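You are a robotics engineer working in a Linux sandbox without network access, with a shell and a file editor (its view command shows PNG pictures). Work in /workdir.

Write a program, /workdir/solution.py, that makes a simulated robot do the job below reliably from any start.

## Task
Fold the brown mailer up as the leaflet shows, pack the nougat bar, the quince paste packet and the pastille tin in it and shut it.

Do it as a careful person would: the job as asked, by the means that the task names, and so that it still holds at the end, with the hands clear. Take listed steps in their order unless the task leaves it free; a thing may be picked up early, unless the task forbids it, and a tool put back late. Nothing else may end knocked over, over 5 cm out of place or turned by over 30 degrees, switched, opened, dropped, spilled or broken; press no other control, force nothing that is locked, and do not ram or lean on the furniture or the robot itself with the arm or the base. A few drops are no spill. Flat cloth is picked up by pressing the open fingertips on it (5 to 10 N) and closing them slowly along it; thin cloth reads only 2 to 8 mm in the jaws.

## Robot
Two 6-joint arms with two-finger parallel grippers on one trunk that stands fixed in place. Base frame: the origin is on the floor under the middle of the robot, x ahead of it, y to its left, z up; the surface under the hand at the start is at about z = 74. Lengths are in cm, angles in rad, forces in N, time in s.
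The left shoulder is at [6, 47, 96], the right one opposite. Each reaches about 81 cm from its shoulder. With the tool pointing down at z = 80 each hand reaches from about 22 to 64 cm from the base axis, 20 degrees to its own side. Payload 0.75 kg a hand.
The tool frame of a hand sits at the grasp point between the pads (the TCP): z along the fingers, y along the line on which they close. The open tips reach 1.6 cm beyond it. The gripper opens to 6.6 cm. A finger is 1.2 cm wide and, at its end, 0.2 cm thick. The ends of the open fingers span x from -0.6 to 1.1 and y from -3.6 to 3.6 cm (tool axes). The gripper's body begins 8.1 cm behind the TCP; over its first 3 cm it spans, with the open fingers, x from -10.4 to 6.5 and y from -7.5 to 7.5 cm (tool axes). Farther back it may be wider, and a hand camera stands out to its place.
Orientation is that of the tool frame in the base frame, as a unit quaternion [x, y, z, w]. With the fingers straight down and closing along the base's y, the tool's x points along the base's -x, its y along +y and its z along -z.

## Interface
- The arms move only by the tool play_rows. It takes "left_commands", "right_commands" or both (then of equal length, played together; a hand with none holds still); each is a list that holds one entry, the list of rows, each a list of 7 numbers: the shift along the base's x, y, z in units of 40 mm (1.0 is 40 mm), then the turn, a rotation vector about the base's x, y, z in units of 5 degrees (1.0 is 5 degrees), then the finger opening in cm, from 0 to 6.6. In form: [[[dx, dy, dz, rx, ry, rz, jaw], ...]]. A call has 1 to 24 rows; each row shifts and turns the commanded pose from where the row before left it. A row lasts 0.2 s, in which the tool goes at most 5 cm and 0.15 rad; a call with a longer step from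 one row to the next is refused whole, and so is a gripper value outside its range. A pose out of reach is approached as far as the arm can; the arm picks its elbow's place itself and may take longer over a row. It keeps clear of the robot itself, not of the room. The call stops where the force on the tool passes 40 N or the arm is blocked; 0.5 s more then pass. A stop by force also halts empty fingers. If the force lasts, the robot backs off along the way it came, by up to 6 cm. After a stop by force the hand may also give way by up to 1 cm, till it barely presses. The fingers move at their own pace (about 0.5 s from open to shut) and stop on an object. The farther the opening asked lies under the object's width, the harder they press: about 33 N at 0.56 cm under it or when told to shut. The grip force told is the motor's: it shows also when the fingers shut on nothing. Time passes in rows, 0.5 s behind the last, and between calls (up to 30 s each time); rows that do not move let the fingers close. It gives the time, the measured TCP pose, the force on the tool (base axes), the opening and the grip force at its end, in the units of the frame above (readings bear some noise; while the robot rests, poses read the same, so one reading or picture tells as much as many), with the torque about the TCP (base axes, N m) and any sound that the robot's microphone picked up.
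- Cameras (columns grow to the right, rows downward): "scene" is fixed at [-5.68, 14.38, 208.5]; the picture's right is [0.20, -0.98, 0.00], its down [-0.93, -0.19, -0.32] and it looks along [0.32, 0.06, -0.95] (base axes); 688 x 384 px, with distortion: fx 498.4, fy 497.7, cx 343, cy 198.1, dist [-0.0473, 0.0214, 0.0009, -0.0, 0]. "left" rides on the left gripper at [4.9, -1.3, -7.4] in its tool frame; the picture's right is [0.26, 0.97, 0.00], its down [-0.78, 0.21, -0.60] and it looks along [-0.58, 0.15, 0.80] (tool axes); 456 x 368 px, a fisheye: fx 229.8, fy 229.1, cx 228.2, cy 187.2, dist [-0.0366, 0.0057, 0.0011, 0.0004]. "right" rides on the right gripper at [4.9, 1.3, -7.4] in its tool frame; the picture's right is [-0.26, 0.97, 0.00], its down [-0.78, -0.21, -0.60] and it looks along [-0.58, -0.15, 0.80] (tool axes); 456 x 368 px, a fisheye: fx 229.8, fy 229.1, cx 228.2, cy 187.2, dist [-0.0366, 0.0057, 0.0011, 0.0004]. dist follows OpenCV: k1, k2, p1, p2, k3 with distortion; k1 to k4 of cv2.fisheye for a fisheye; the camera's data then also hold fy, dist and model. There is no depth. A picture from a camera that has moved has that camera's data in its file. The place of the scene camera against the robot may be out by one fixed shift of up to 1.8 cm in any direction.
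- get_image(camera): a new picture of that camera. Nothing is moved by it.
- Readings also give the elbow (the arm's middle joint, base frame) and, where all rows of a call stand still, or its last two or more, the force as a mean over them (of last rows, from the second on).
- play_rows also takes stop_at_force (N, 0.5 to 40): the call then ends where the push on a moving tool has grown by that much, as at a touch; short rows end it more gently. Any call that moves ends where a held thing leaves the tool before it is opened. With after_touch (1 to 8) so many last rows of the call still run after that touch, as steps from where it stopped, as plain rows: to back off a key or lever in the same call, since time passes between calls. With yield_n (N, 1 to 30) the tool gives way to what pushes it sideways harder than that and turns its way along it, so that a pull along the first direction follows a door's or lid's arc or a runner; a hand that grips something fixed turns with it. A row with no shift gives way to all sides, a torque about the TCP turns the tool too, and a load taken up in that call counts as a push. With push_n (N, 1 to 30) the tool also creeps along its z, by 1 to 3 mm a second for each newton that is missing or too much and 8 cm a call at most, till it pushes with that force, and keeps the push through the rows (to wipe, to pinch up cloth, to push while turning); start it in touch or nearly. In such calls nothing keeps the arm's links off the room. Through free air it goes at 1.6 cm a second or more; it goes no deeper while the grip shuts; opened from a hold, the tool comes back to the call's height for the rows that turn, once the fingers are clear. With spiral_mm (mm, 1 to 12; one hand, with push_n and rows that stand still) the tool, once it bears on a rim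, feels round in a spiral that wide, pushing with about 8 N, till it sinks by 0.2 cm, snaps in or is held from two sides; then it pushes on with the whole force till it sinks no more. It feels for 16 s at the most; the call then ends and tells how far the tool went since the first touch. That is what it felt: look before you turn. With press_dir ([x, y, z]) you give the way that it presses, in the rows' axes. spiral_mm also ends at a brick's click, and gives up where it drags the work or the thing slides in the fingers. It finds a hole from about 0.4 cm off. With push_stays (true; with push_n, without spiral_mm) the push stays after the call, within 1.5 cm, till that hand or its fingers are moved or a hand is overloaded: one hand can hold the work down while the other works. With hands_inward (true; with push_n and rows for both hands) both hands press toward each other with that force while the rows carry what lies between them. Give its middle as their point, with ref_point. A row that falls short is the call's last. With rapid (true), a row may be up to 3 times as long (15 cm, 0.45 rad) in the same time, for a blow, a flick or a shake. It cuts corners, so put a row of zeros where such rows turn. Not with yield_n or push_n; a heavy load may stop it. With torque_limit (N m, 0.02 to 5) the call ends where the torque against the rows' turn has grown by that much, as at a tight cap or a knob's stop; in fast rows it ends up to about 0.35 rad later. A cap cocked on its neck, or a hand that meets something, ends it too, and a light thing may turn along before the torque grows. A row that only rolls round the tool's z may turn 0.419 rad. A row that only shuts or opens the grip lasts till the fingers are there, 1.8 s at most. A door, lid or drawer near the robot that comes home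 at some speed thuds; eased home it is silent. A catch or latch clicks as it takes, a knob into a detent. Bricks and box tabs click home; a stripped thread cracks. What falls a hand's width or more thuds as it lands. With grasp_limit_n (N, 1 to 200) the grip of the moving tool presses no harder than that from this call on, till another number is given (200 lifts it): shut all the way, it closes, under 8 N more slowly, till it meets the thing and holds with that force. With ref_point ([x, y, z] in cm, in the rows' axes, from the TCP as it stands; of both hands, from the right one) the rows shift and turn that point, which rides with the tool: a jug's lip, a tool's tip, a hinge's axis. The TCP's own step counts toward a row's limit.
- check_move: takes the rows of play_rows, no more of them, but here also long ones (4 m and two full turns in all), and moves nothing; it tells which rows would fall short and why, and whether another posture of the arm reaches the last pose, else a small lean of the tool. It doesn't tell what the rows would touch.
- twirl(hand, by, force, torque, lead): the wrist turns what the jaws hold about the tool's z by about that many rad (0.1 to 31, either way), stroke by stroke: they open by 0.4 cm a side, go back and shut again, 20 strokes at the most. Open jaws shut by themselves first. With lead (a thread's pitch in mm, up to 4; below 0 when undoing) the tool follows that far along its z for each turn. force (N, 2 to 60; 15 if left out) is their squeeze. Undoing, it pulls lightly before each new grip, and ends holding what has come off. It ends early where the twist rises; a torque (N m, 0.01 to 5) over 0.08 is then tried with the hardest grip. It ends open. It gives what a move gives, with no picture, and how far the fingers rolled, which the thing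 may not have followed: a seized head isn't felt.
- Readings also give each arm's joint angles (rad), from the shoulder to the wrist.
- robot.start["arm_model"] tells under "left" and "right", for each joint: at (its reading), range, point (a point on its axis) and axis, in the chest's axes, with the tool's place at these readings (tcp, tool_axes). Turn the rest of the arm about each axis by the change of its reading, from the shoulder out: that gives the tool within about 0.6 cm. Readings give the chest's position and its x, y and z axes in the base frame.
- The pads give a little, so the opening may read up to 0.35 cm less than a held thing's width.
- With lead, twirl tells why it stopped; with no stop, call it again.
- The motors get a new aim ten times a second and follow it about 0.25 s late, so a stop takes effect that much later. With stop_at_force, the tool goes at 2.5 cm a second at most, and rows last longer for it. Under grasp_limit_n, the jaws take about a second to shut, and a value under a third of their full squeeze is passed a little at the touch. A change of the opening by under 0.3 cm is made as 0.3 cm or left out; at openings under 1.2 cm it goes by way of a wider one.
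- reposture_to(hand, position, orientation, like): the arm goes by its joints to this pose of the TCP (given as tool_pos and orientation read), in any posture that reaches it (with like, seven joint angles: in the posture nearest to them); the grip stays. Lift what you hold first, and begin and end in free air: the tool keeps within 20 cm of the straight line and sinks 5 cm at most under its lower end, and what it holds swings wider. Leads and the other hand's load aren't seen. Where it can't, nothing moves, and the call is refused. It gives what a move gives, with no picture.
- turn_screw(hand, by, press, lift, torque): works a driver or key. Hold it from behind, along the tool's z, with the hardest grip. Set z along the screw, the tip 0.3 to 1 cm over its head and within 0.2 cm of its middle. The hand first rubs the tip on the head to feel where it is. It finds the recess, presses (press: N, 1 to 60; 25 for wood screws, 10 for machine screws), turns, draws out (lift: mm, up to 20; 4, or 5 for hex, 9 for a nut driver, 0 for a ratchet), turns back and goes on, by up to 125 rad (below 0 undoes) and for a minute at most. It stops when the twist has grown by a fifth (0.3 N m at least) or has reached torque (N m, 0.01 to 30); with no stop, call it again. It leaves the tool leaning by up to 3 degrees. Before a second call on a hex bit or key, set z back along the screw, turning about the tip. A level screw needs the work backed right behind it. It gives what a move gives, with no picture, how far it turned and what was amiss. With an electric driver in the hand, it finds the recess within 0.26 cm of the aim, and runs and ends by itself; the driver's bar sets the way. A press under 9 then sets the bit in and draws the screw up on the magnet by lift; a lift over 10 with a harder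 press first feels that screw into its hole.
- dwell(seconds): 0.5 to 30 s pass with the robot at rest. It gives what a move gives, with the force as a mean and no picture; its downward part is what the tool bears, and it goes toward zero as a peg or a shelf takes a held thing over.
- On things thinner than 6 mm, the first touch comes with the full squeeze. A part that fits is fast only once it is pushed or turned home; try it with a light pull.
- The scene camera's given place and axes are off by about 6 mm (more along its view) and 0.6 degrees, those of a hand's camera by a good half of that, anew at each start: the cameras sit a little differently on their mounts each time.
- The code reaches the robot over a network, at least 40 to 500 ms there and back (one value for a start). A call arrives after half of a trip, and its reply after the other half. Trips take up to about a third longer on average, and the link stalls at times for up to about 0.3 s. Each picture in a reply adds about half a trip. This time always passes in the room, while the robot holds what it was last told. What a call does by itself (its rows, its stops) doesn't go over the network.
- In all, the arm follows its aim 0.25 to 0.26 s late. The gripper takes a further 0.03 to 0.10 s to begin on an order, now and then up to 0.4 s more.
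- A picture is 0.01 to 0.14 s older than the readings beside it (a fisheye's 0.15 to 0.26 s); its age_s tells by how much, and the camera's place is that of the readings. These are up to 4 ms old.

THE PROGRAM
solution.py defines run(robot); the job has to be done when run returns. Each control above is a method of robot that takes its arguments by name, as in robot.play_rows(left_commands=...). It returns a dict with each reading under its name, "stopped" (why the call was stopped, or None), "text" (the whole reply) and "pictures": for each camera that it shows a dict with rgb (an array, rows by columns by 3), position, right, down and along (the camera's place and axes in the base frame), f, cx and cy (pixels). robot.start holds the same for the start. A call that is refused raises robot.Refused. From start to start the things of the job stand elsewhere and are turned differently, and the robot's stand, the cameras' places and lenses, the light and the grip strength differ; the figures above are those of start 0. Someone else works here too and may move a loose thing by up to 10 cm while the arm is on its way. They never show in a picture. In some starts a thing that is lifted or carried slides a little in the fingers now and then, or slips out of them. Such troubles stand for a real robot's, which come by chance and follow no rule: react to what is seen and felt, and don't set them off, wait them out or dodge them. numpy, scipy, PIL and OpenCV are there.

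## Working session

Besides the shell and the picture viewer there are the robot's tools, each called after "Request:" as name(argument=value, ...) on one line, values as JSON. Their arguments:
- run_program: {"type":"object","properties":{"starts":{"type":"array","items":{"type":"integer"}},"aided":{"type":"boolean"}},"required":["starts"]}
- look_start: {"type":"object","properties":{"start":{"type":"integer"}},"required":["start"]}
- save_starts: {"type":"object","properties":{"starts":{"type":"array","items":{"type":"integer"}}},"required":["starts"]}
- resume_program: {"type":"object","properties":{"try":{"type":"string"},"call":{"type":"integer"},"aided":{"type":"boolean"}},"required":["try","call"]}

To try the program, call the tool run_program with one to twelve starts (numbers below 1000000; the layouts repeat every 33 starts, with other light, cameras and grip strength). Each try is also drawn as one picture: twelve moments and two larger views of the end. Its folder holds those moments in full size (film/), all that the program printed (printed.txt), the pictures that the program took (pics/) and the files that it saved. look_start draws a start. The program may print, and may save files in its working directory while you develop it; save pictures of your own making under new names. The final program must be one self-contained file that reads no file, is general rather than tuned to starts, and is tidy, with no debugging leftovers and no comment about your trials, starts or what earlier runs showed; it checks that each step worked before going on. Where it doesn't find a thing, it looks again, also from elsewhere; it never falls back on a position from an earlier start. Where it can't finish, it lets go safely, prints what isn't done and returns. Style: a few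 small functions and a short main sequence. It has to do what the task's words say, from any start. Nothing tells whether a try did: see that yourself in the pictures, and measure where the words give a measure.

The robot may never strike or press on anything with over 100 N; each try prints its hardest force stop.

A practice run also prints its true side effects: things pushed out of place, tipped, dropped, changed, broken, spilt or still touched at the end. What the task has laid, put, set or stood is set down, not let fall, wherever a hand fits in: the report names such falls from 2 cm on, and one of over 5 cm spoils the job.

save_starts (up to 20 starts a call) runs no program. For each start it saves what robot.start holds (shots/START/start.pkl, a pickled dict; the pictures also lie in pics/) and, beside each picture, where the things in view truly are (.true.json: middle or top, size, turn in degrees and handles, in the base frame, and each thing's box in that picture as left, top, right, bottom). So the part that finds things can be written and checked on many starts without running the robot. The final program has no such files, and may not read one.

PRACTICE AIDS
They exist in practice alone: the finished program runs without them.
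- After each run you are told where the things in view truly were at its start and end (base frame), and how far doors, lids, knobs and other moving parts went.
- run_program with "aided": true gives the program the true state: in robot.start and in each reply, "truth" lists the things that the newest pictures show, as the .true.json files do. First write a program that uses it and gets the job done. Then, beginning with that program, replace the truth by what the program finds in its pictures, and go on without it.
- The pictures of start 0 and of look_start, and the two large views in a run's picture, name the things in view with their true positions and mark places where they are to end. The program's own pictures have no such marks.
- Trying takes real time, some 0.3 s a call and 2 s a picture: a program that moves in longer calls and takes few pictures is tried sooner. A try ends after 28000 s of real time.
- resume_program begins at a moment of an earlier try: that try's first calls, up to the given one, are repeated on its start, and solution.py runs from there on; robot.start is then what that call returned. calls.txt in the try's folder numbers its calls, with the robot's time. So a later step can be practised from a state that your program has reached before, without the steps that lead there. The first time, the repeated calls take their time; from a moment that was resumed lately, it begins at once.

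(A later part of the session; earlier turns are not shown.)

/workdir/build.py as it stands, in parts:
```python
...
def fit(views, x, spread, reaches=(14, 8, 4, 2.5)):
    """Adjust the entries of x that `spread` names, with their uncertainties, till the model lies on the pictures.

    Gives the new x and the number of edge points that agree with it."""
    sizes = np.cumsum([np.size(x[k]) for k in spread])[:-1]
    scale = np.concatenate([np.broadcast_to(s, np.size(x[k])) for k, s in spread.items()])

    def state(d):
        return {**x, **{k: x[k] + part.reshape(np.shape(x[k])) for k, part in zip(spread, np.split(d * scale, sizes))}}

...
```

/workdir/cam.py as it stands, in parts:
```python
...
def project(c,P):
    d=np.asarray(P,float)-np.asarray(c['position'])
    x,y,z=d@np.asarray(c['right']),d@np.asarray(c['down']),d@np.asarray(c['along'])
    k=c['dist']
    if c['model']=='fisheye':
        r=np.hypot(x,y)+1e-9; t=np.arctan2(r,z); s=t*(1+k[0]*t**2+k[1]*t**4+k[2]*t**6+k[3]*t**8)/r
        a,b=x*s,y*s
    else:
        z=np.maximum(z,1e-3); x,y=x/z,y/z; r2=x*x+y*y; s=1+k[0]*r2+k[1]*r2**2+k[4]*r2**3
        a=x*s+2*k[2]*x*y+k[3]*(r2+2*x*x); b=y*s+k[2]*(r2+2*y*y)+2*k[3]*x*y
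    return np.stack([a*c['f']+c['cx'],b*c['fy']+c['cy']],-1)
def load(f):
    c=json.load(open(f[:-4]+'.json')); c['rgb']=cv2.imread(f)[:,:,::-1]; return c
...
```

Request:
run_program(starts=[6,26,39,59,72,92], aided=true)

```text
start 6: the program ran to its end; ended at 62 s after 36 calls; force stops 0; side effects: treat box front is still touched; picture: runs/026_start6/film.png
truly, at the start (base frame, cm): brown mailer middle [34.0, 12.4, 74.1], turned -94.0 degrees; nougat bar middle [26.1, 46.5, 74.8], turned 12.0 degrees; brown mailer inside top [34.4, 12.4, 74.3], turned -94.0 degrees; quince paste packet middle [24.4, -17.4, 74.8], turned -137.0 degrees; pastille tin middle [40.6, 44.3, 74.8], turned 46.0 degrees; brown mailer right outer wall middle [33.2, -0.1, 74.1], turned to -0.0 degrees (shut 90.0, open 0.0); brown mailer right front ear middle [24.5, 1.5, 74.1], turned to -0.0 degrees (shut 90.0, open 0.0); brown mailer right wall top middle [33.0, -3.7, 74.1], turned to 0.0 degrees (shut 90.0, open 0.0); brown mailer right inner wall middle [32.7, -7.2, 74.1], turned to 0.0 degrees (shut 90.0, open 0.0); brown mailer front wall middle [25.1, 13.0, 74.1], turned to 0.0 degrees (shut 90.0, open 0.0); brown mailer right back ear middle [42.0, 0.4, 74.1], turned to 0.0 degrees (shut 90.0, open 0.0); brown mailer back wall middle [42.9, 11.9, 74.1], turned to -0.0 degrees (shut 90.0, open 0.0); brown mailer left inner wall middle [35.3, 32.1, 74.1], turned to 0.0 degrees (shut 90.0, open 0.0); brown mailer right lid wing middle [51.0, 0.7, 74.1], turned to 0.0 degrees (shut 90.0, open 0.0); brown mailer left front ear middle [26.0, 24.5, 74.1], turned to -0.0 degrees (shut 90.0, open 0.0); brown mailer left outer wall middle [34.8, 25.0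, 74.1], turned to -0.0 degrees (shut 90.0, open 0.0)
truly, at the end (base frame, cm): brown mailer middle [34.9, 4.0, 74.2], turned -93.0 degrees; nougat bar middle [26.1, 46.5, 74.8], turned 12.0 degrees; brown mailer inside top [35.3, 4.0, 74.3], turned -93.0 degrees; quince paste packet middle [23.3, -18.5, 74.8], turned -144.0 degrees; pastille tin middle [40.6, 44.3, 74.8], turned 46.0 degrees; brown mailer front wall middle [26.0, 4.4, 74.1], turned to 0.0 degrees (shut 90.0, open 0.0); brown mailer right lid wing middle [52.1, -7.3, 74.8], turned to 16.3 degrees (shut 90.0, open 0.0); brown mailer right front ear middle [25.6, -7.1, 74.2], turned to 0.0 degrees (shut 90.0, open 0.0); brown mailer right back ear middle [43.1, -7.9, 74.2], turned to 0.0 degrees (shut 90.0, open 0.0); brown mailer left front ear middle [26.7, 15.9, 74.2], turned to 0.0 degrees (shut 90.0, open 0.0); brown mailer right outer wall middle [34.3, -8.6, 74.2], turned to 0.0 degrees (shut 90.0, open 0.0); brown mailer lid middle [52.5, 3.2, 74.2], turned to 0.0 degrees (shut 90.0, open 0.0); brown mailer right wall top middle [34.2, -12.2, 74.2], turned to 0.2 degrees (shut 90.0, open 0.0); brown mailer tuck flap middle [60.9, 2.8, 74.2], turned to 0.0 degrees (shut 90.0, open 0.0); brown mailer left outer wall middle [35.5, 16.6, 74.2], turned to 0.0 degrees (shut 90.0, open 0.0); brown mailer back wall middle [43.8, 3.6, 74.2], turned to -0.0 degrees (shut 90.0, open 0.0)
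truly, parts that move: brown mailer right outer wall turns from 90 (shut) to 0 (open) degrees: -0 at the start, -0 to -0 on the way, 0 at the end; brown mailer right front ear turns from 90 (shut) to 0 (open) degrees: -0 at the start, -0 to -0 on the way, 0 at the end; brown mailer right wall top turns from 90 (shut) to 0 (open) degrees: 0 at the start, 0 to 0.2 on the way, 0.2 at the end; brown mailer right inner wall turns from 90 (shut) to 0 (open) degrees: 0 at the start, 0 to 0 on the way, 0 at the end; brown mailer front wall turns from 90 (shut) to 0 (open) degrees: 0 at the start, 0 to 0 on the way, 0 at the end; brown mailer right back ear turns from 90 (shut) to 0 (open) degrees: 0 at the start, 0 to 0 on the way, 0 at the end; brown mailer back wall turns from 90 (shut) to 0 (open) degrees: -0 at the start, -0 to -0 on the way, -0 at the end; brown mailer left inner wall turns from 90 (shut) to 0 (open) degrees: 0 at the start, 0 to 0 on the way, 0 at the end

start 26: the program ran to its end; ended at 107 s after 85 calls; force stops 0; side effects: treat box lid is still touched; picture: runs/026_start26/film.png
truly, at the start (base frame, cm): brown mailer middle [35.4, 8.8, 74.1], turned -106.0 degrees; nougat bar middle [24.3, 36.8, 74.8], turned -24.0 degrees; brown mailer inside top [35.8, 8.7, 74.3], turned -106.0 degrees; quince paste packet middle [24.2, -23.4, 74.8], turned -14.0 degrees; pastille tin middle [45.0, 44.9, 74.8], turned -174.0 degrees; brown mailer right outer wall middle [31.8, -3.3, 74.1], turned to -0.0 degrees (shut 90.0, open 0.0); brown mailer right back ear middle [40.6, -4.7, 74.1], turned to 0.0 degrees (shut 90.0, open 0.0); brown mailer right wall top middle [30.8, -6.7, 74.1], turned to 0.0 degrees (shut 90.0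, open 0.0); brown mailer right inner wall middle [29.8, -10.1, 74.1], turned to 0.0 degrees (shut 90.0, open 0.0); brown mailer left inner wall middle [41.0, 27.7, 74.1], turned to 0.0 degrees (shut 90.0, open 0.0); brown mailer right front ear middle [23.7, 0.2, 74.1], turned to -0.0 degrees (shut 90.0, open 0.0); brown mailer back wall middle [43.9, 6.3, 74.1], turned to -0.0 degrees (shut 90.0, open 0.0); brown mailer right lid wing middle [49.3, -6.4, 74.1], turned to 0.0 degrees (shut 90.0, open 0.0); brown mailer left wall top middle [40.0, 24.3, 74.1], turned to 0.0 degrees (shut 90.0, open 0.0); brown mailer left front ear middle [30.2, 22.3, 74.1], turned to -0.0 degrees (shut 90.0, open 0.0); brown mailer left outer wall middle [38.9, 20.9, 74.1], turned to -0.0 degrees (shut 90.0, open 0.0)
truly, at the end (base frame, cm): brown mailer middle [35.6, 3.4, 74.2], turned -88.0 degrees; nougat bar middle [24.3, 36.8, 74.8], turned -24.0 degrees; brown mailer inside top [36.0, 3.4, 74.3], turned -88.0 degrees; quince paste packet middle [24.2, -23.4, 74.8], turned -14.0 degrees; pastille tin middle [45.0, 44.9, 74.8], turned -174.0 degrees; brown mailer lid middle [53.3, 4.0, 74.1], turned to 0.0 degrees (shut 90.0, open 0.0); brown mailer right lid wing middle [53.6, -6.6, 74.2], turned to 0.2 degrees (shut 90.0, open 0.0); brown mailer back wall middle [44.5, 3.7, 74.1], turned to -0.0 degrees (shut 90.0, open 0.0); brown mailer left lid wing middle [52.9, 14.6, 74.2], turned to 0.1 degrees (shut 90.0, open 0.0); brown mailer left back ear middle [44.0, 15.2, 74.2], turned to 0.1 degrees (shut 90.0, open 0.0); brown mailer tuck flap middle [61.6, 4.3, 74.2], turned to 0.0 degrees (shut 90.0, open 0.0); brown mailer right back ear middle [44.8, -7.8, 74.2], turned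 to 0.1 degrees (shut 90.0, open 0.0); brown mailer left outer wall middle [35.2, 16.0, 74.2], turned to 0.0 degrees (shut 90.0, open 0.0); brown mailer left wall top middle [35.0, 19.6, 74.2], turned to 0.1 degrees (shut 90.0, open 0.0); brown mailer right outer wall middle [36.1, -9.2, 74.2], turned to 0.0 degrees (shut 90.0, open 0.0); brown mailer right wall top middle [36.2, -12.8, 74.2], turned to 0.1 degrees (shut 90.0, open 0.0)
truly, parts that move: brown mailer right outer wall turns from 90 (shut) to 0 (open) degrees: -0 at the start, -0 to -0 on the way, 0 at the end; brown mailer right back ear turns from 90 (shut) to 0 (open) degrees: 0 at the start, 0 to 0.1 on the way, 0.1 at the end; brown mailer right wall top turns from 90 (shut) to 0 (open) degrees: 0 at the start, 0 to 0.1 on the way, 0.1 at the end; brown mailer right inner wall turns from 90 (shut) to 0 (open) degrees: 0 at the start, 0 to 0 on the way, -0 at the end; brown mailer left inner wall turns from 90 (shut) to 0 (open) degrees: 0 at the start, 0 to 0 on the way, -0 at the end; brown mailer right front ear turns from 90 (shut) to 0 (open) degrees: -0 at the start, -0 to -0 on the way, 0 at the end; brown mailer back wall turns from 90 (shut) to 0 (open) degrees: -0 at the start, -0 to -0 on the way, -0 at the end; brown mailer right lid wing turns from 90 (shut) to 0 (open) degrees: 0 at the start, 0 to 1.1 on the way, 0.2 at the end

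start 39: the program ran to its end; ended at 68 s after 43 calls; force stops 0; side effects: treat box front is still touched; picture: runs/026_start39/film.png
truly, at the start (base frame, cm): brown mailer middle [34.0, 12.4, 74.1], turned -94.0 degrees; nougat bar middle [26.1, 46.5, 74.8], turned 12.0 degrees; brown mailer inside top [34.4, 12.4, 74.3], turned -94.0 degrees; quince paste packet middle [24.4, -17.4, 74.8], turned -137.0 degrees; pastille tin middle [40.6, 44.3, 74.8], turned 46.0 degrees; brown mailer right front ear middle [24.5, 1.5, 74.1], turned to -0.0 degrees (shut 90.0, open 0.0); brown mailer right outer wall middle [33.2, -0.1, 74.1], turned to -0.0 degrees (shut 90.0, open 0.0); brown mailer right wall top middle [33.0, -3.7, 74.1], turned to 0.0 degrees (shut 90.0, open 0.0); brown mailer front wall middle [25.1, 13.0, 74.1], turned to 0.0 degrees (shut 90.0, open 0.0); brown mailer right inner wall middle [32.7, -7.2, 74.1], turned to 0.0 degrees (shut 90.0, open 0.0); brown mailer right back ear middle [42.0, 0.4, 74.1], turned to 0.0 degrees (shut 90.0, open 0.0); brown mailer back wall middle [42.9, 11.9, 74.1], turned to -0.0 degrees (shut 90.0, open 0.0); brown mailer left inner wall middle [35.3, 32.1, 74.1], turned to 0.0 degrees (shut 90.0, open 0.0); brown mailer left wall top middle [35.0, 28.6, 74.1], turned to 0.0 degrees (shut 90.0, open 0.0); brown mailer left front ear middle [26.0, 24.5, 74.1], turned to -0.0 degrees (shut 90.0, open 0.0); brown mailer left outer wall middle [34.8, 25.0, 74.1], turned to -0.0 degrees (shut 90.0, open 0.0)
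truly, at the end (base frame, cm): brown mailer middle [35.0, 3.3, 74.2], turned -93.0 degrees; nougat bar middle [26.1, 46.5, 74.8], turned 12.0 degrees; brown mailer inside top [35.4, 3.3, 74.3], turned -93.0 degrees; quince paste packet middle [23.1, -18.6, 74.8], turned -146.0 degrees; pastille tin middle [40.6, 44.3, 74.8], turned 46.0 degrees; brown mailer front wall middle [26.1, 3.7, 74.1], turned to 0.0 degrees (shut 90.0, open 0.0); brown mailer right lid wing middle [52.1, -8.1, 74.8], turned to 14.9 degrees (shut 90.0, open 0.0); brown mailer right front ear middle [25.6, -7.8, 74.2], turned to 0.0 degrees (shut 90.0, open 0.0); brown mailer right back ear middle [43.1, -8.6, 74.2], turned to 0.0 degrees (shut 90.0, open 0.0); brown mailer left front ear middle [26.8, 15.2, 74.2], turned to 0.0 degrees (shut 90.0, open 0.0); brown mailer right outer wall middle [34.3, -9.3, 74.2], turned to 0.0 degrees (shut 90.0, open 0.0); brown mailer lid middle [52.6, 2.4, 74.2], turned to 0.0 degrees (shut 90.0, open 0.0); brown mailer right wall top middle [34.2, -12.9, 74.2], turned to 0.1 degrees (shut 90.0, open 0.0); brown mailer tuck flap middle [60.9, 2.0, 74.2], turned to 0.0 degrees (shut 90.0, open 0.0); brown mailer left outer wall middle [35.6, 15.9, 74.2], turned to 0.0 degrees (shut 90.0, open 0.0); brown mailer back wall middle [43.9, 2.9, 74.2], turned to -0.0 degrees (shut 90.0, open 0.0)
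truly, parts that move: brown mailer right front ear turns from 90 (shut) to 0 (open) degrees: -0 at the start, -0 to -0 on the way, 0 at the end; brown mailer right outer wall turns from 90 (shut) to 0 (open) degrees: -0 at the start, -0 to -0 on the way, 0 at the end; brown mailer right wall top turns from 90 (shut) to 0 (open) degrees: 0 at the start, 0 to 0.1 on the way, 0.1 at the end; brown mailer front wall turns from 90 (shut) to 0 (open) degrees: 0 at the start, 0 to 0 on the way, 0 at the end; brown mailer right inner wall turns from 90 (shut) to 0 (open) degrees: 0 at the start, 0 to 0.1 on the way, 0.1 at the end; brown mailer right back ear turns from 90 (shut) to 0 (open) degrees: 0 at the start, 0 to 0 on the way, 0 at the end; brown mailer back wall turns from 90 (shut) to 0 (open) degrees: -0 at the start, -0 to -0 on the way, -0 at the end; brown mailer left inner wall turns from 90 (shut) to 0 (open) degrees: 0 at the start, 0 to 0 on the way, 0 at the end

start 59: the program ran to its end; ended at 98 s after 75 calls; force stops 0; side effects: treat box lid is still touched; treat box right dust is still touched; picture: runs/026_start59/film.png
truly, at the start (base frame, cm): brown mailer middle [35.4, 8.8, 74.1], turned -106.0 degrees; nougat bar middle [24.3, 36.8, 74.8], turned -24.0 degrees; brown mailer inside top [35.8, 8.7, 74.3], turned -106.0 degrees; quince paste packet middle [24.2, -23.4, 74.8], turned -14.0 degrees; pastille tin middle [45.0, 44.9, 74.8], turned -174.0 degrees; brown mailer right outer wall middle [31.8, -3.3, 74.1], turned to -0.0 degrees (shut 90.0, open 0.0); brown mailer right front ear middle [23.7, 0.2, 74.1], turned to -0.0 degrees (shut 90.0, open 0.0); brown mailer right wall top middle [30.8, -6.7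, 74.1], turned to 0.0 degrees (shut 90.0, open 0.0); brown mailer right inner wall middle [29.8, -10.1, 74.1], turned to 0.0 degrees (shut 90.0, open 0.0); brown mailer right back ear middle [40.6, -4.7, 74.1], turned to 0.0 degrees (shut 90.0, open 0.0); brown mailer front wall middle [26.9, 11.3, 74.1], turned to 0.0 degrees (shut 90.0, open 0.0); brown mailer back wall middle [43.9, 6.3, 74.1], turned to -0.0 degrees (shut 90.0, open 0.0); brown mailer left front ear middle [30.2, 22.3, 74.1], turned to -0.0 degrees (shut 90.0, open 0.0); brown mailer left inner wall middle [41.0, 27.7, 74.1], turned to 0.0 degrees (shut 90.0, open 0.0); brown mailer left wall top middle [40.0, 24.3, 74.1], turned to 0.0 degrees (shut 90.0, open 0.0); brown mailer right lid wing middle [49.3, -6.4, 74.1], turned to 0.0 degrees (shut 90.0, open 0.0)
truly, at the end (base frame, cm): brown mailer middle [35.8, 3.4, 74.2], turned -88.0 degrees; nougat bar middle [24.3, 36.8, 74.8], turned -24.0 degrees; brown mailer inside top [36.2, 3.4, 74.3], turned -88.0 degrees; quince paste packet middle [24.2, -23.4, 74.8], turned -14.0 degrees; pastille tin middle [45.0, 44.9, 74.8], turned -174.0 degrees; brown mailer right lid wing middle [53.8, -6.7, 74.2], turned to 0.0 degrees (shut 90.0, open 0.0); brown mailer lid middle [53.4, 3.9, 74.1], turned to 0.0 degrees (shut 90.0, open 0.0); brown mailer back wall middle [44.7, 3.7, 74.1], turned to -0.0 degrees (shut 90.0, open 0.0); brown mailer left lid wing middle [53.1, 14.5, 74.2], turned to 0.1 degrees (shut 90.0, open 0.0); brown mailer right back ear middle [44.9, -7.8, 74.2], turned to 0.1 degrees (shut 90.0, open 0.0); brown mailer left back ear middle [44.2, 15.1, 74.2], turned to 0.1 degrees (shut 90.0, open 0.0); brown mailer tuck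 flap middle [61.8, 4.2, 74.2], turned to 0.0 degrees (shut 90.0, open 0.0); brown mailer left outer wall middle [35.4, 16.0, 74.2], turned to 0.0 degrees (shut 90.0, open 0.0); brown mailer right outer wall middle [36.2, -9.2, 74.2], turned to 0.0 degrees (shut 90.0, open 0.0); brown mailer right wall top middle [36.3, -12.8, 74.2], turned to 0.1 degrees (shut 90.0, open 0.0); brown mailer left wall top middle [35.3, 19.6, 74.2], turned to 0.1 degrees (shut 90.0, open 0.0)
truly, parts that move: brown mailer right outer wall turns from 90 (shut) to 0 (open) degrees: -0 at the start, -0 to -0 on the way, 0 at the end; brown mailer right front ear turns from 90 (shut) to 0 (open) degrees: -0 at the start, -0 to -0 on the way, 0 at the end; brown mailer right wall top turns from 90 (shut) to 0 (open) degrees: 0 at the start, 0 to 0.1 on the way, 0.1 at the end; brown mailer right inner wall turns from 90 (shut) to 0 (open) degrees: 0 at the start, 0 to 0 on the way, -0 at the end; brown mailer right back ear turns from 90 (shut) to 0 (open) degrees: 0 at the start, 0 to 0.1 on the way, 0.1 at the end; brown mailer front wall turns from 90 (shut) to 0 (open) degrees: 0 at the start, 0 to 0 on the way, 0 at the end; brown mailer back wall turns from 90 (shut) to 0 (open) degrees: -0 at the start, -0 to -0 on the way, -0 at the end; brown mailer left front ear turns from 90 (shut) to 0 (open) degrees: -0 at the start, -0 to -0 on the way, 0 at the end

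start 72: the program ran to its end; ended at 97 s after 55 calls; force stops 0; side effects: none; picture: runs/026_start72/film.png
truly, at the start (base frame, cm): brown mailer middle [34.0, 12.4, 74.1], turned -94.0 degrees; nougat bar middle [26.1, 46.5, 74.8], turned 12.0 degrees; brown mailer inside top [34.4, 12.4, 74.3], turned -94.0 degrees; quince paste packet middle [24.4, -17.4, 74.8], turned -137.0 degrees; pastille tin middle [40.6, 44.3, 74.8], turned 46.0 degrees; brown mailer right front ear middle [24.5, 1.5, 74.1], turned to -0.0 degrees (shut 90.0, open 0.0); brown mailer right outer wall middle [33.2, -0.1, 74.1], turned to -0.0 degrees (shut 90.0, open 0.0); brown mailer right wall top middle [33.0, -3.7, 74.1], turned to 0.0 degrees (shut 90.0, open 0.0); brown mailer front wall middle [25.1, 13.0, 74.1], turned to 0.0 degrees (shut 90.0, open 0.0); brown mailer right inner wall middle [32.7, -7.2, 74.1], turned to 0.0 degrees (shut 90.0, open 0.0); brown mailer right back ear middle [42.0, 0.4, 74.1], turned to 0.0 degrees (shut 90.0, open 0.0); brown mailer back wall middle [42.9, 11.9, 74.1], turned to -0.0 degrees (shut 90.0, open 0.0); brown mailer left inner wall middle [35.3, 32.1, 74.1], turned to 0.0 degrees (shut 90.0, open 0.0); brown mailer left front ear middle [26.0, 24.5, 74.1], turned to -0.0 degrees (shut 90.0, open 0.0); brown mailer left outer wall middle [34.8, 25.0, 74.1], turned to -0.0 degrees (shut 90.0, open 0.0); brown mailer left wall top middle [35.0, 28.6, 74.1], turned to 0.0 degrees (shut 90.0, open 0.0)
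truly, at the end (base frame, cm): brown mailer middle [34.7, 3.3, 74.2], turned -93.0 degrees; nougat bar middle [26.1, 46.5, 74.8], turned 12.0 degrees; brown mailer inside top [35.1, 3.3, 74.3], turned -93.0 degrees; quince paste packet middle [23.1, -18.7, 74.8], turned -147.0 degrees; pastille tin middle [40.6, 44.3, 74.8], turned 46.0 degrees; brown mailer front wall middle [25.9, 3.8, 74.2], turned to 0.0 degrees (shut 90.0, open 0.0); brown mailer right lid wing middle [51.8, -8.0, 74.9], turned to 19.1 degrees (shut 90.0, open 0.0); brown mailer right front ear middle [25.4, -7.7, 74.2], turned to 0.0 degrees (shut 90.0, open 0.0); brown mailer right back ear middle [42.9, -8.6, 74.2], turned to 0.0 degrees (shut 90.0, open 0.0); brown mailer left front ear middle [26.5, 15.3, 74.2], turned to 0.0 degrees (shut 90.0, open 0.0); brown mailer right outer wall middle [34.1, -9.2, 74.2], turned to 0.0 degrees (shut 90.0, open 0.0); brown mailer lid middle [52.3, 2.5, 74.1], turned to 0.0 degrees (shut 90.0, open 0.0); brown mailer right wall top middle [33.9, -12.8, 74.2], turned to 0.1 degrees (shut 90.0, open 0.0); brown mailer tuck flap middle [60.7, 2.1, 74.2], turned to 0.0 degrees (shut 90.0, open 0.0); brown mailer left outer wall middle [35.3, 15.9, 74.2], turned to 0.0 degrees (shut 90.0, open 0.0); brown mailer back wall middle [43.6, 2.9, 74.2], turned to -0.0 degrees (shut 90.0, open 0.0)
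truly, parts that move: brown mailer right front ear turns from 90 (shut) to 0 (open) degrees: -0 at the start, -0 to -0 on the way, 0 at the end; brown mailer right outer wall turns from 90 (shut) to 0 (open) degrees: -0 at the start, -0 to -0 on the way, 0 at the end; brown mailer right wall top turns from 90 (shut) to 0 (open) degrees: 0 at the start, 0 to 0.1 on the way, 0.1 at the end; brown mailer front wall turns from 90 (shut) to 0 (open) degrees: 0 at the start, 0 to 0 on the way, 0 at the end; brown mailer right inner wall turns from 90 (shut) to 0 (open) degrees: 0 at the start, 0 to 0.1 on the way, 0.1 at the end; brown mailer right back ear turns from 90 (shut) to 0 (open) degrees: 0 at the start, 0 to 0 on the way, 0 at the end; brown mailer back wall turns from 90 (shut) to 0 (open) degrees: -0 at the start, -0 to -0 on the way, -0 at the end; brown mailer left inner wall turns from 90 (shut) to 0 (open) degrees: 0 at the start, 0 to 0 on the way, 0 at the end

start 92: the program ran to its end; ended at 70 s after 49 calls; force stops 0; side effects: none; picture: runs/026_start92/film.png
truly, at the start (base frame, cm): brown mailer middle [35.4, 8.8, 74.1], turned -106.0 degrees; nougat bar middle [24.3, 36.8, 74.8], turned -24.0 degrees; brown mailer inside top [35.8, 8.7, 74.3], turned -106.0 degrees; quince paste packet middle [24.2, -23.4, 74.8], turned -14.0 degrees; pastille tin middle [45.0, 44.9, 74.8], turned -174.0 degrees; brown mailer right outer wall middle [31.8, -3.3, 74.1], turned to -0.0 degrees (shut 90.0, open 0.0); brown mailer right wall top middle [30.8, -6.7, 74.1], turned to 0.0 degrees (shut 90.0, open 0.0); brown mailer right front ear middle [23.7, 0.2, 74.1], turned to -0.0 degrees (shut 90.0, open 0.0); brown mailer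 right inner wall middle [29.8, -10.1, 74.1], turned to 0.0 degrees (shut 90.0, open 0.0); brown mailer left inner wall middle [41.0, 27.7, 74.1], turned to 0.0 degrees (shut 90.0, open 0.0); brown mailer right back ear middle [40.6, -4.7, 74.1], turned to 0.0 degrees (shut 90.0, open 0.0); brown mailer left wall top middle [40.0, 24.3, 74.1], turned to 0.0 degrees (shut 90.0, open 0.0); brown mailer left front ear middle [30.2, 22.3, 74.1], turned to -0.0 degrees (shut 90.0, open 0.0); brown mailer front wall middle [26.9, 11.3, 74.1], turned to 0.0 degrees (shut 90.0, open 0.0); brown mailer left outer wall middle [38.9, 20.9, 74.1], turned to -0.0 degrees (shut 90.0, open 0.0); brown mailer back wall middle [43.9, 6.3, 74.1], turned to -0.0 degrees (shut 90.0, open 0.0)
truly, at the end (base frame, cm): brown mailer middle [35.2, 3.7, 74.2], turned -93.0 degrees; nougat bar middle [24.3, 36.8, 74.8], turned -24.0 degrees; brown mailer inside top [35.6, 3.7, 74.3], turned -93.0 degrees; quince paste packet middle [24.2, -23.4, 74.8], turned -14.0 degrees; pastille tin middle [45.0, 44.9, 74.8], turned -174.0 degrees; brown mailer front wall middle [26.3, 4.1, 74.2], turned to 0.0 degrees (shut 90.0, open 0.0); brown mailer right lid wing middle [52.3, -7.5, 75.1], turned to 22.0 degrees (shut 90.0, open 0.0); brown mailer right front ear middle [25.9, -7.4, 74.2], turned to 0.0 degrees (shut 90.0, open 0.0); brown mailer right back ear middle [43.4, -8.2, 74.2], turned to 0.0 degrees (shut 90.0, open 0.0); brown mailer left front ear middle [27.0, 15.6, 74.2], turned to 0.0 degrees (shut 90.0, open 0.0); brown mailer right outer wall middle [34.6, -8.9, 74.2], turned to 0.0 degrees (shut 90.0, open 0.0); brown mailer lid middle [52.8, 2.9, 74.2], turned to 0.0 degrees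 (shut 90.0, open 0.0); brown mailer right wall top middle [34.4, -12.5, 74.2], turned to 0.1 degrees (shut 90.0, open 0.0); brown mailer tuck flap middle [61.2, 2.5, 74.2], turned to 0.0 degrees (shut 90.0, open 0.0); brown mailer left outer wall middle [35.8, 16.3, 74.2], turned to 0.0 degrees (shut 90.0, open 0.0); brown mailer back wall middle [44.1, 3.3, 74.2], turned to -0.0 degrees (shut 90.0, open 0.0)
truly, parts that move: brown mailer right outer wall turns from 90 (shut) to 0 (open) degrees: -0 at the start, -0 to -0 on the way, 0 at the end; brown mailer right wall top turns from 90 (shut) to 0 (open) degrees: 0 at the start, 0 to 0.1 on the way, 0.1 at the end; brown mailer right front ear turns from 90 (shut) to 0 (open) degrees: -0 at the start, -0 to -0 on the way, 0 at the end; brown mailer right inner wall turns from 90 (shut) to 0 (open) degrees: 0 at the start, 0 to 0 on the way, -0 at the end; brown mailer left inner wall turns from 90 (shut) to 0 (open) degrees: 0 at the start, 0 to 0 on the way, 0 at the end; brown mailer right back ear turns from 90 (shut) to 0 (open) degrees: 0 at the start, 0 to 0 on the way, 0 at the end; brown mailer left wall top turns from 90 (shut) to 0 (open) degrees: 0 at the start, 0 to 0.2 on the way, 0.2 at the end; brown mailer left front ear turns from 90 (shut) to 0 (open) degrees: -0 at the start, -0 to -0 on the way, 0 at the end
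```

```bash
cd /workdir; for s in 6 26 39 59 72 92; do echo "--- $s"; grep -v "look\|^==\|^calib\|^ *[-0-9]" runs/026_start$s/log.txt | cut -c1-170; done
```

```text
--- 6
dragged l e [ 0.6  0.2 -0.1] F [12. -7. 14.] box[-0.2 -1.2  0.1] 
hold l F [-8. 12. 13.]  
down r e [ 0.5 -0.2  0.2] F [ 14. -13.  10.]  
in 3.01 r e [ 0.9 -0.1 -0. ]  
lift 14 4 2.42 r e [ 0.9  0.3 -0.1] F [ 23. -20.   4.]  Rw=42
off r e [ 0.2 -0.1 -0.6] F [-14.  18.  -4.]  Rw=16
FAILED a move was stopped: out of reach
failed r  
time 61.4
--- 26
dragged l e [ 0.4  0.  -0. ] box[-0.1 -0.9  2. ] 
hold l F [-9. 16. 14.]  
down r e [ 0.4 -0.2  0. ] F [ 2.  3. 15.]  
in 2.43 r e [ 1.1 -0.1 -0.4] F [ 5.  3. 17.]  
lift 24 5 2.34 r e [ 0.4 -0.4 -1. ] box[-0.1  0.2 -1.6] 
off r e [ 0.3 -0.4 -1.1] F [-10.  15.  -5.]  
down r  
in 3.4 r e [ 0.8  0.  -0.1] F [ 5. -0. 14.]  
lift 14 3 2.25 r F [ 14. -16.   1.]  
off r e [-0.  -0.2 -0.7] F [-13.  15.  -3.]  
down r e [ 0.4 -0.   0.1] F [-4.  9. 13.]  
in 2.57 r e [ 1.1  0.1 -0.3] F [10. -4. 14.]  
lift 20 8 2.45 r F [ 12. -15.   2.]  
off r e [ 0.  -0.2 -0.8] F [-10.  16.  -4.]  
down r e [0.4 0.2 0. ] F [-7. 12. 13.]  
in 3.3 r e [ 0.9  0.2 -0.1] F [ 1.  4. 14.]  
lift 14 4 2.31 r F [ 14. -18.   2.]  
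off r e [-0.1 -0.2 -0.7] F [-13.  18.  -4.]  
down r e [ 0.6 -0.2  0. ] F [ 5. -4. 16.]  
in 2.56 r e [ 1.2 -0.1 -0.3] F [ 15. -17.  14.]  
lift 20 6 2.46 r e [ 0.2 -0.2 -0.4] F [ 12. -18.   1.]  
off r e [ 0.3 -0.4 -1.2] F [-10.  18.  -3.]  
FAILED the right hand cannot reach [54. -8. 75.] 0.0 [0.61 1.22 0.48 0.18 1.32 0.55]
failed r e [-0.4  0.7  1.6]  
time 106.4
--- 39
dragged l e [0.6 0.3 0.1] F [13. -8. 19.] box[-0.5 -1.4  0.1] 
dragged l e [0.5 0.1 0.1] F [11. -7. 17.] box[-0.3 -0.4  0.1] 
hold l F [-9. 10. 14.]  
down r e [ 0.4 -0.2  0.1]  
in 2.6 r e [ 1.   0.1 -0.2] F [ 5.  1. 14.]  
lift 14 8 2.54 r e [ 1.   0.4 -0.4] F [ 21. -17.   4.] box[-0.2 -0.  -2. ] Rw=40
off r e [-0.1 -0.1 -0.6] F [-14.  18.  -4.]  Rw=15
FAILED a move was stopped: out of reach
failed r  
time 67.9
--- 59
dragged l e [0.4 0.3 0. ] box[-0.1 -1.   3.7] 
hold l F [-8. 12. 15.]  
down r e [ 0.4 -0.1  0.2] F [-1.  4. 17.]  
in 2.58 r e [ 1.   0.2 -0.1] F [ 5.  2. 17.]  
lift 14 8 2.44 r F [ 13. -13.   2.] box[-0.2  0.2 -2.1] 
off r e [-0.2 -0.1 -1. ] F [-12.  14.  -4.]  
down r e [ 0.4 -0.1  0.2] F [ 1.  5. 14.]  
in 2.48 r e [ 1.2  0.  -0.2] F [10. -5. 14.]  
lift 24 5 2.39 r e [ 0.3 -0.2 -0.8] box[-0.2  0.1 -1.5] 
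off r e [ 0.4 -0.3 -0.7] F [-10.  15.  -4.]  
down r e [0.4 0.5 0.2] F [-0.  1. 13.]  
in 3.37 r e [0.9 0.5 0. ] F [ 6. -4. 15.]  
lift 14 3 2.45 r e [ 0.1  0.4 -0.1] F [ 15. -17.   1.] box[-0.2  0.3 -1.8] 
off r e [ 0.1  0.4 -0.8] F [-12.  17.  -3.]  
down r e [ 0.4 -0.2  0.2] F [ 2.  2. 16.]  
in 2.48 r e [ 1.1 -0.  -0.2] F [ 5.  4. 19.]  
lift 20 8 2.35 r F [ 13. -17.   2.] box[-0.3  0.3 -2.7] 
off r e [-0.  -0.4 -1.2] F [-11.  17.  -4.]  
down r e [ 0.4 -0.   0.2] F [-5. 11. 14.]  
in 3.44 r e [0.8 0.  0. ] F [-0.  7. 16.]  
FAILED the right hand cannot reach [55. -7. 78.] 0.0 [0.62 1.23 0.38 0.2  1.39 0.58]
failed r e [0.8 0.  0. ] F [-0.  7. 16.]  
time 98.0
--- 72
dragged l e [0.4 0.2 0.1] F [12. -8. 18.] box[-0.3 -1.6  0.1] 
dragged l F [11. -7. 14.] box[-0.1 -0.4  0.1] 
hold l F [-11.  16.  17.]  
down r  
in 2.51 r e [ 1.1  0.1 -0.1] F [-1.  8. 15.]  
lift 12 6 2.34 r F [ 15. -16.   2.] box[-0.1 -0.1 -1.8] Rw=10
off r e [ 0.  -0.  -0.6] F [-15.  18.  -4.]  
down r F [-4. 10. 16.]  
in 2.46 r e [ 0.6 -0.2 -0.2]  Rw=13
lift 20 4 2.43 r e [ 0.7 -0.3 -1.2] F [ 14. -16.  -1.]  Rw=44
off r e [ 0.2 -0.3 -0.9] F [-12.  18.  -4.]  Rw=19
FAILED a move was stopped: out of reach
failed r e [ 0.3 -0.3 -0.6]  
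time 95.9
--- 92
dragged l e [0.4 0.3 0. ] box[-0.1 -0.8  2.7] 
hold l F [-9. 17. 15.]  
down r F [ 6. -2. 15.]  
in 3.56 r e [ 0.7 -0.  -0. ] F [ 14. -11.  14.]  
lift 20 4 2.81 r e [ 1.3  0.6 -1.2] F [ 18. -11.   2.] box[-0.2  0.  -2.2] Rw=29
off r e [-0.1 -0.2 -0.8] F [-11.  14.  -4.]  Rw=8
down r  
in 2.75 r e [ 0.9 -0.  -0.1] F [ 16. -13.  13.]  
lift 14 8 2.42 r e [ 0.4  0.3 -0.1] F [ 15. -15.   1.] box[-0.2  0.1 -1.7] Rw=51
off r e [ 0.1 -0.1 -0.8] F [-13.  17.  -4.]  Rw=22
FAILED a move was stopped: out of reach
failed r e [ 0.1 -0.1 -0.6]  
time 70.0
```

```bash
cd /workdir && tail -3 runs/026_start6/calls.txt | cut -c1-700; echo; cat runs/026_start6/log.txt | cut -c1-200; ls runs/026_start6; for s in 26 59; do grep "look\|calib" -A0 runs/026_start$s/log.txt | cut -c1-200; done
```

```text
34 59.7 s play_rows
35 61.4 s play_rows
36 61.6 s get_image

== place 0 0
calib [ 0.16  0.03  0.   -0.12] [ 1.64  0.24  0.1  -4.02 -1.77  3.07] [-0.64  0.29 -0.69  0.78  1.72 -0.5 ]
dragged l e [ 0.6  0.2 -0.1] F [12. -7. 14.] box[-0.2 -1.2  0.1] 
  look 624 [-0.05 -0.01 -0.74]
== wing 17 25
hold l F [-8. 12. 13.]  
  look 379 [-0.06 -0.09 -0.48]
down r e [ 0.5 -0.2  0.2] F [ 14. -13.  10.]  
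in 3.01 r e [ 0.9 -0.1 -0. ]  
lift 14 4 2.42 r e [ 0.9  0.3 -0.1] F [ 23. -20.   4.]  Rw=42
  look 377 [-0.16 -0.05  0.28]
off r e [ 0.2 -0.1 -0.6] F [-14.  18.  -4.]  Rw=16
== crease 33 55
FAILED a move was stopped: out of reach
failed r  
time 61.4
calls.txt
film
film.png
log.txt
marks.pkl
pics
printed.txt
solution.py
views.pkl
calib [-0.11 -0.73 -0.   -1.01] [ 0.85  0.37 -0.79  0.53 -0.15 -1.35] [-0.52 -0.52  1.15 -1.39  1.65  2.42]
--
  look 621 [-0.01  0.01  0.23]
--
  look 398 [-0.13 -0.02  0.38]
--
  look 410 [-0.05 -0.    0.06]
--
  look 373 [-0.05 -0.    0.08]
--
  look 377 [-0.05 -0.01  0.61]
--
  look 381 [-0.05 -0.01  0.6 ]
--
  look 385 [-0.06 -0.08  0.17]
--
  look 358 [-0.04 -0.03  0.26]
--
  look 372 [-0.01  0.    0.64]
--
  look 380 [-0.01  0.02  0.66]
--
  look 377 [-0.04 -0.05  0.48]
--
  look 356 [0.03 0.01 0.73]
calib [ 0.04 -0.59  0.   -0.69] [ 0.4   0.1  -0.39  0.62 -0.44 -1.64] [-0.63 -0.41  0.67 -1.23  1.67  2.21]
--
  look 635 [-0.13  0.06 -0.06]
--
  look 373 [-0.1  -0.09 -0.1 ]
--
  look 377 [-0.06 -0.02  0.41]
--
  look 397 [-0.04 -0.05  0.49]
--
  look 407 [-0.14 -0.09  0.13]
--
  look 379 [-0.11 -0.1   0.21]
--
  look 368 [-0.04 -0.08  0.16]
--
  look 396 [-0.04 -0.08  0.3 ]
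--
  look 384 [-0.11 -0.06 -0.26]
--
  look 374 [-0.06 -0.07 -0.14]
```

View /workdir/runs/026_start26/film.png

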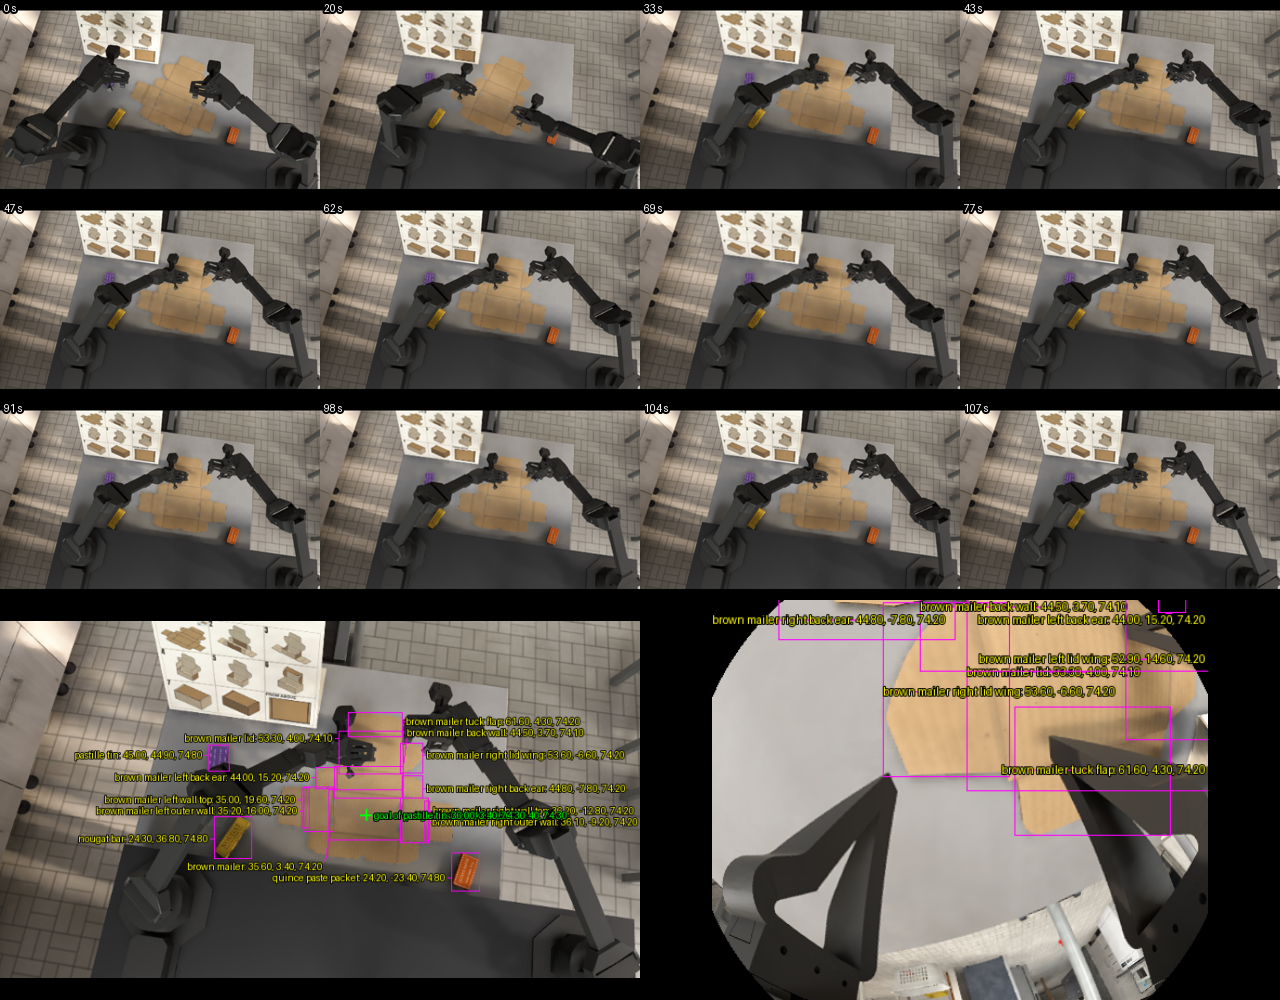

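```bash
cd /workdir && cat cam.py | cut -c1-220; python - <<'E'
import cv2,numpy as np,pickle
from cam import *
ims=[]
for s in (0,1,2,3,4,5,7,10,12,19,23,30):
    st=pickle.load(open(f'shots/{s}/start.pkl','rb')); c=st['pictures']['scene']
    xs,ys=np.meshgrid(np.arange(95,5,-.3),np.arange(75,-70,-.3),indexing='ij')
    P=np.dstack([xs,ys,0*xs+74]).reshape(-1,3); d=(P-c['position'])@np.array([c['right'],c['down'],c['along']]).T
    K=np.array([[c['f'],0,c['cx']],[0,c['fy'],c['cy']],[0,0,1]]); px=cv2.projectPoints(d,np.zeros(3),np.zeros(3),K,np.array(c['dist']))[0].reshape(*xs.shape,2).astype(np.float32)
    im=np.ascontiguousarray(cv2.remap(c['rgb'],px[...,0],px[...,1],cv2.INTER_LINEAR)[:,:,::-1])
    for y in range(-60,80,20): cv2.putText(im,str(y),(int((75-y)/.3)-8,296),0,.35,(0,255,255))
    for x in range(20,100,20): cv2.putText(im,str(x),(0,int((95-x)/.3)+3),0,.35,(0,255,255))
    cv2.putText(im,str(s),(30,20),0,.6,(0,0,255),2); ims.append(im)
cv2.imwrite('tmp/b.png',np.vstack([np.hstack(ims[k:k+4]) for k in (0,4,8)]))
E
```

```text
import numpy as np, cv2, json, pickle
def project(c,P):
    d=np.asarray(P,float)-np.asarray(c['position'])
    x,y,z=d@np.asarray(c['right']),d@np.asarray(c['down']),d@np.asarray(c['along'])
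    k=c['dist']
    if c['model']=='fisheye':
        r=np.hypot(x,y)+1e-9; t=np.arctan2(r,z); s=t*(1+k[0]*t**2+k[1]*t**4+k[2]*t**6+k[3]*t**8)/r
        a,b=x*s,y*s
    else:
        z=np.maximum(z,1e-3); x,y=x/z,y/z; r2=x*x+y*y; s=1+k[0]*r2+k[1]*r2**2+k[4]*r2**3
        a=x*s+2*k[2]*x*y+k[3]*(r2+2*x*x); b=y*s+k[2]*(r2+2*y*y)+2*k[3]*x*y
    return np.stack([a*c['f']+c['cx'],b*c['fy']+c['cy']],-1)
def load(f):
    c=json.load(open(f[:-4]+'.json')); c['rgb']=cv2.imread(f)[:,:,::-1]; return c
def truth(i):
    T={}
    for c in ['scene','left','right']:
        for t in json.load(open(f'shots/{i}/pics/000_{c}.true.json'))['things']: T[t['name']]=t
    return T
def warp(c,P):
    uv=project(c,P).astype(np.float32)
    return cv2.remap(np.ascontiguousarray(c['rgb']),uv[...,0],uv[...,1],cv2.INTER_CUBIC)
```

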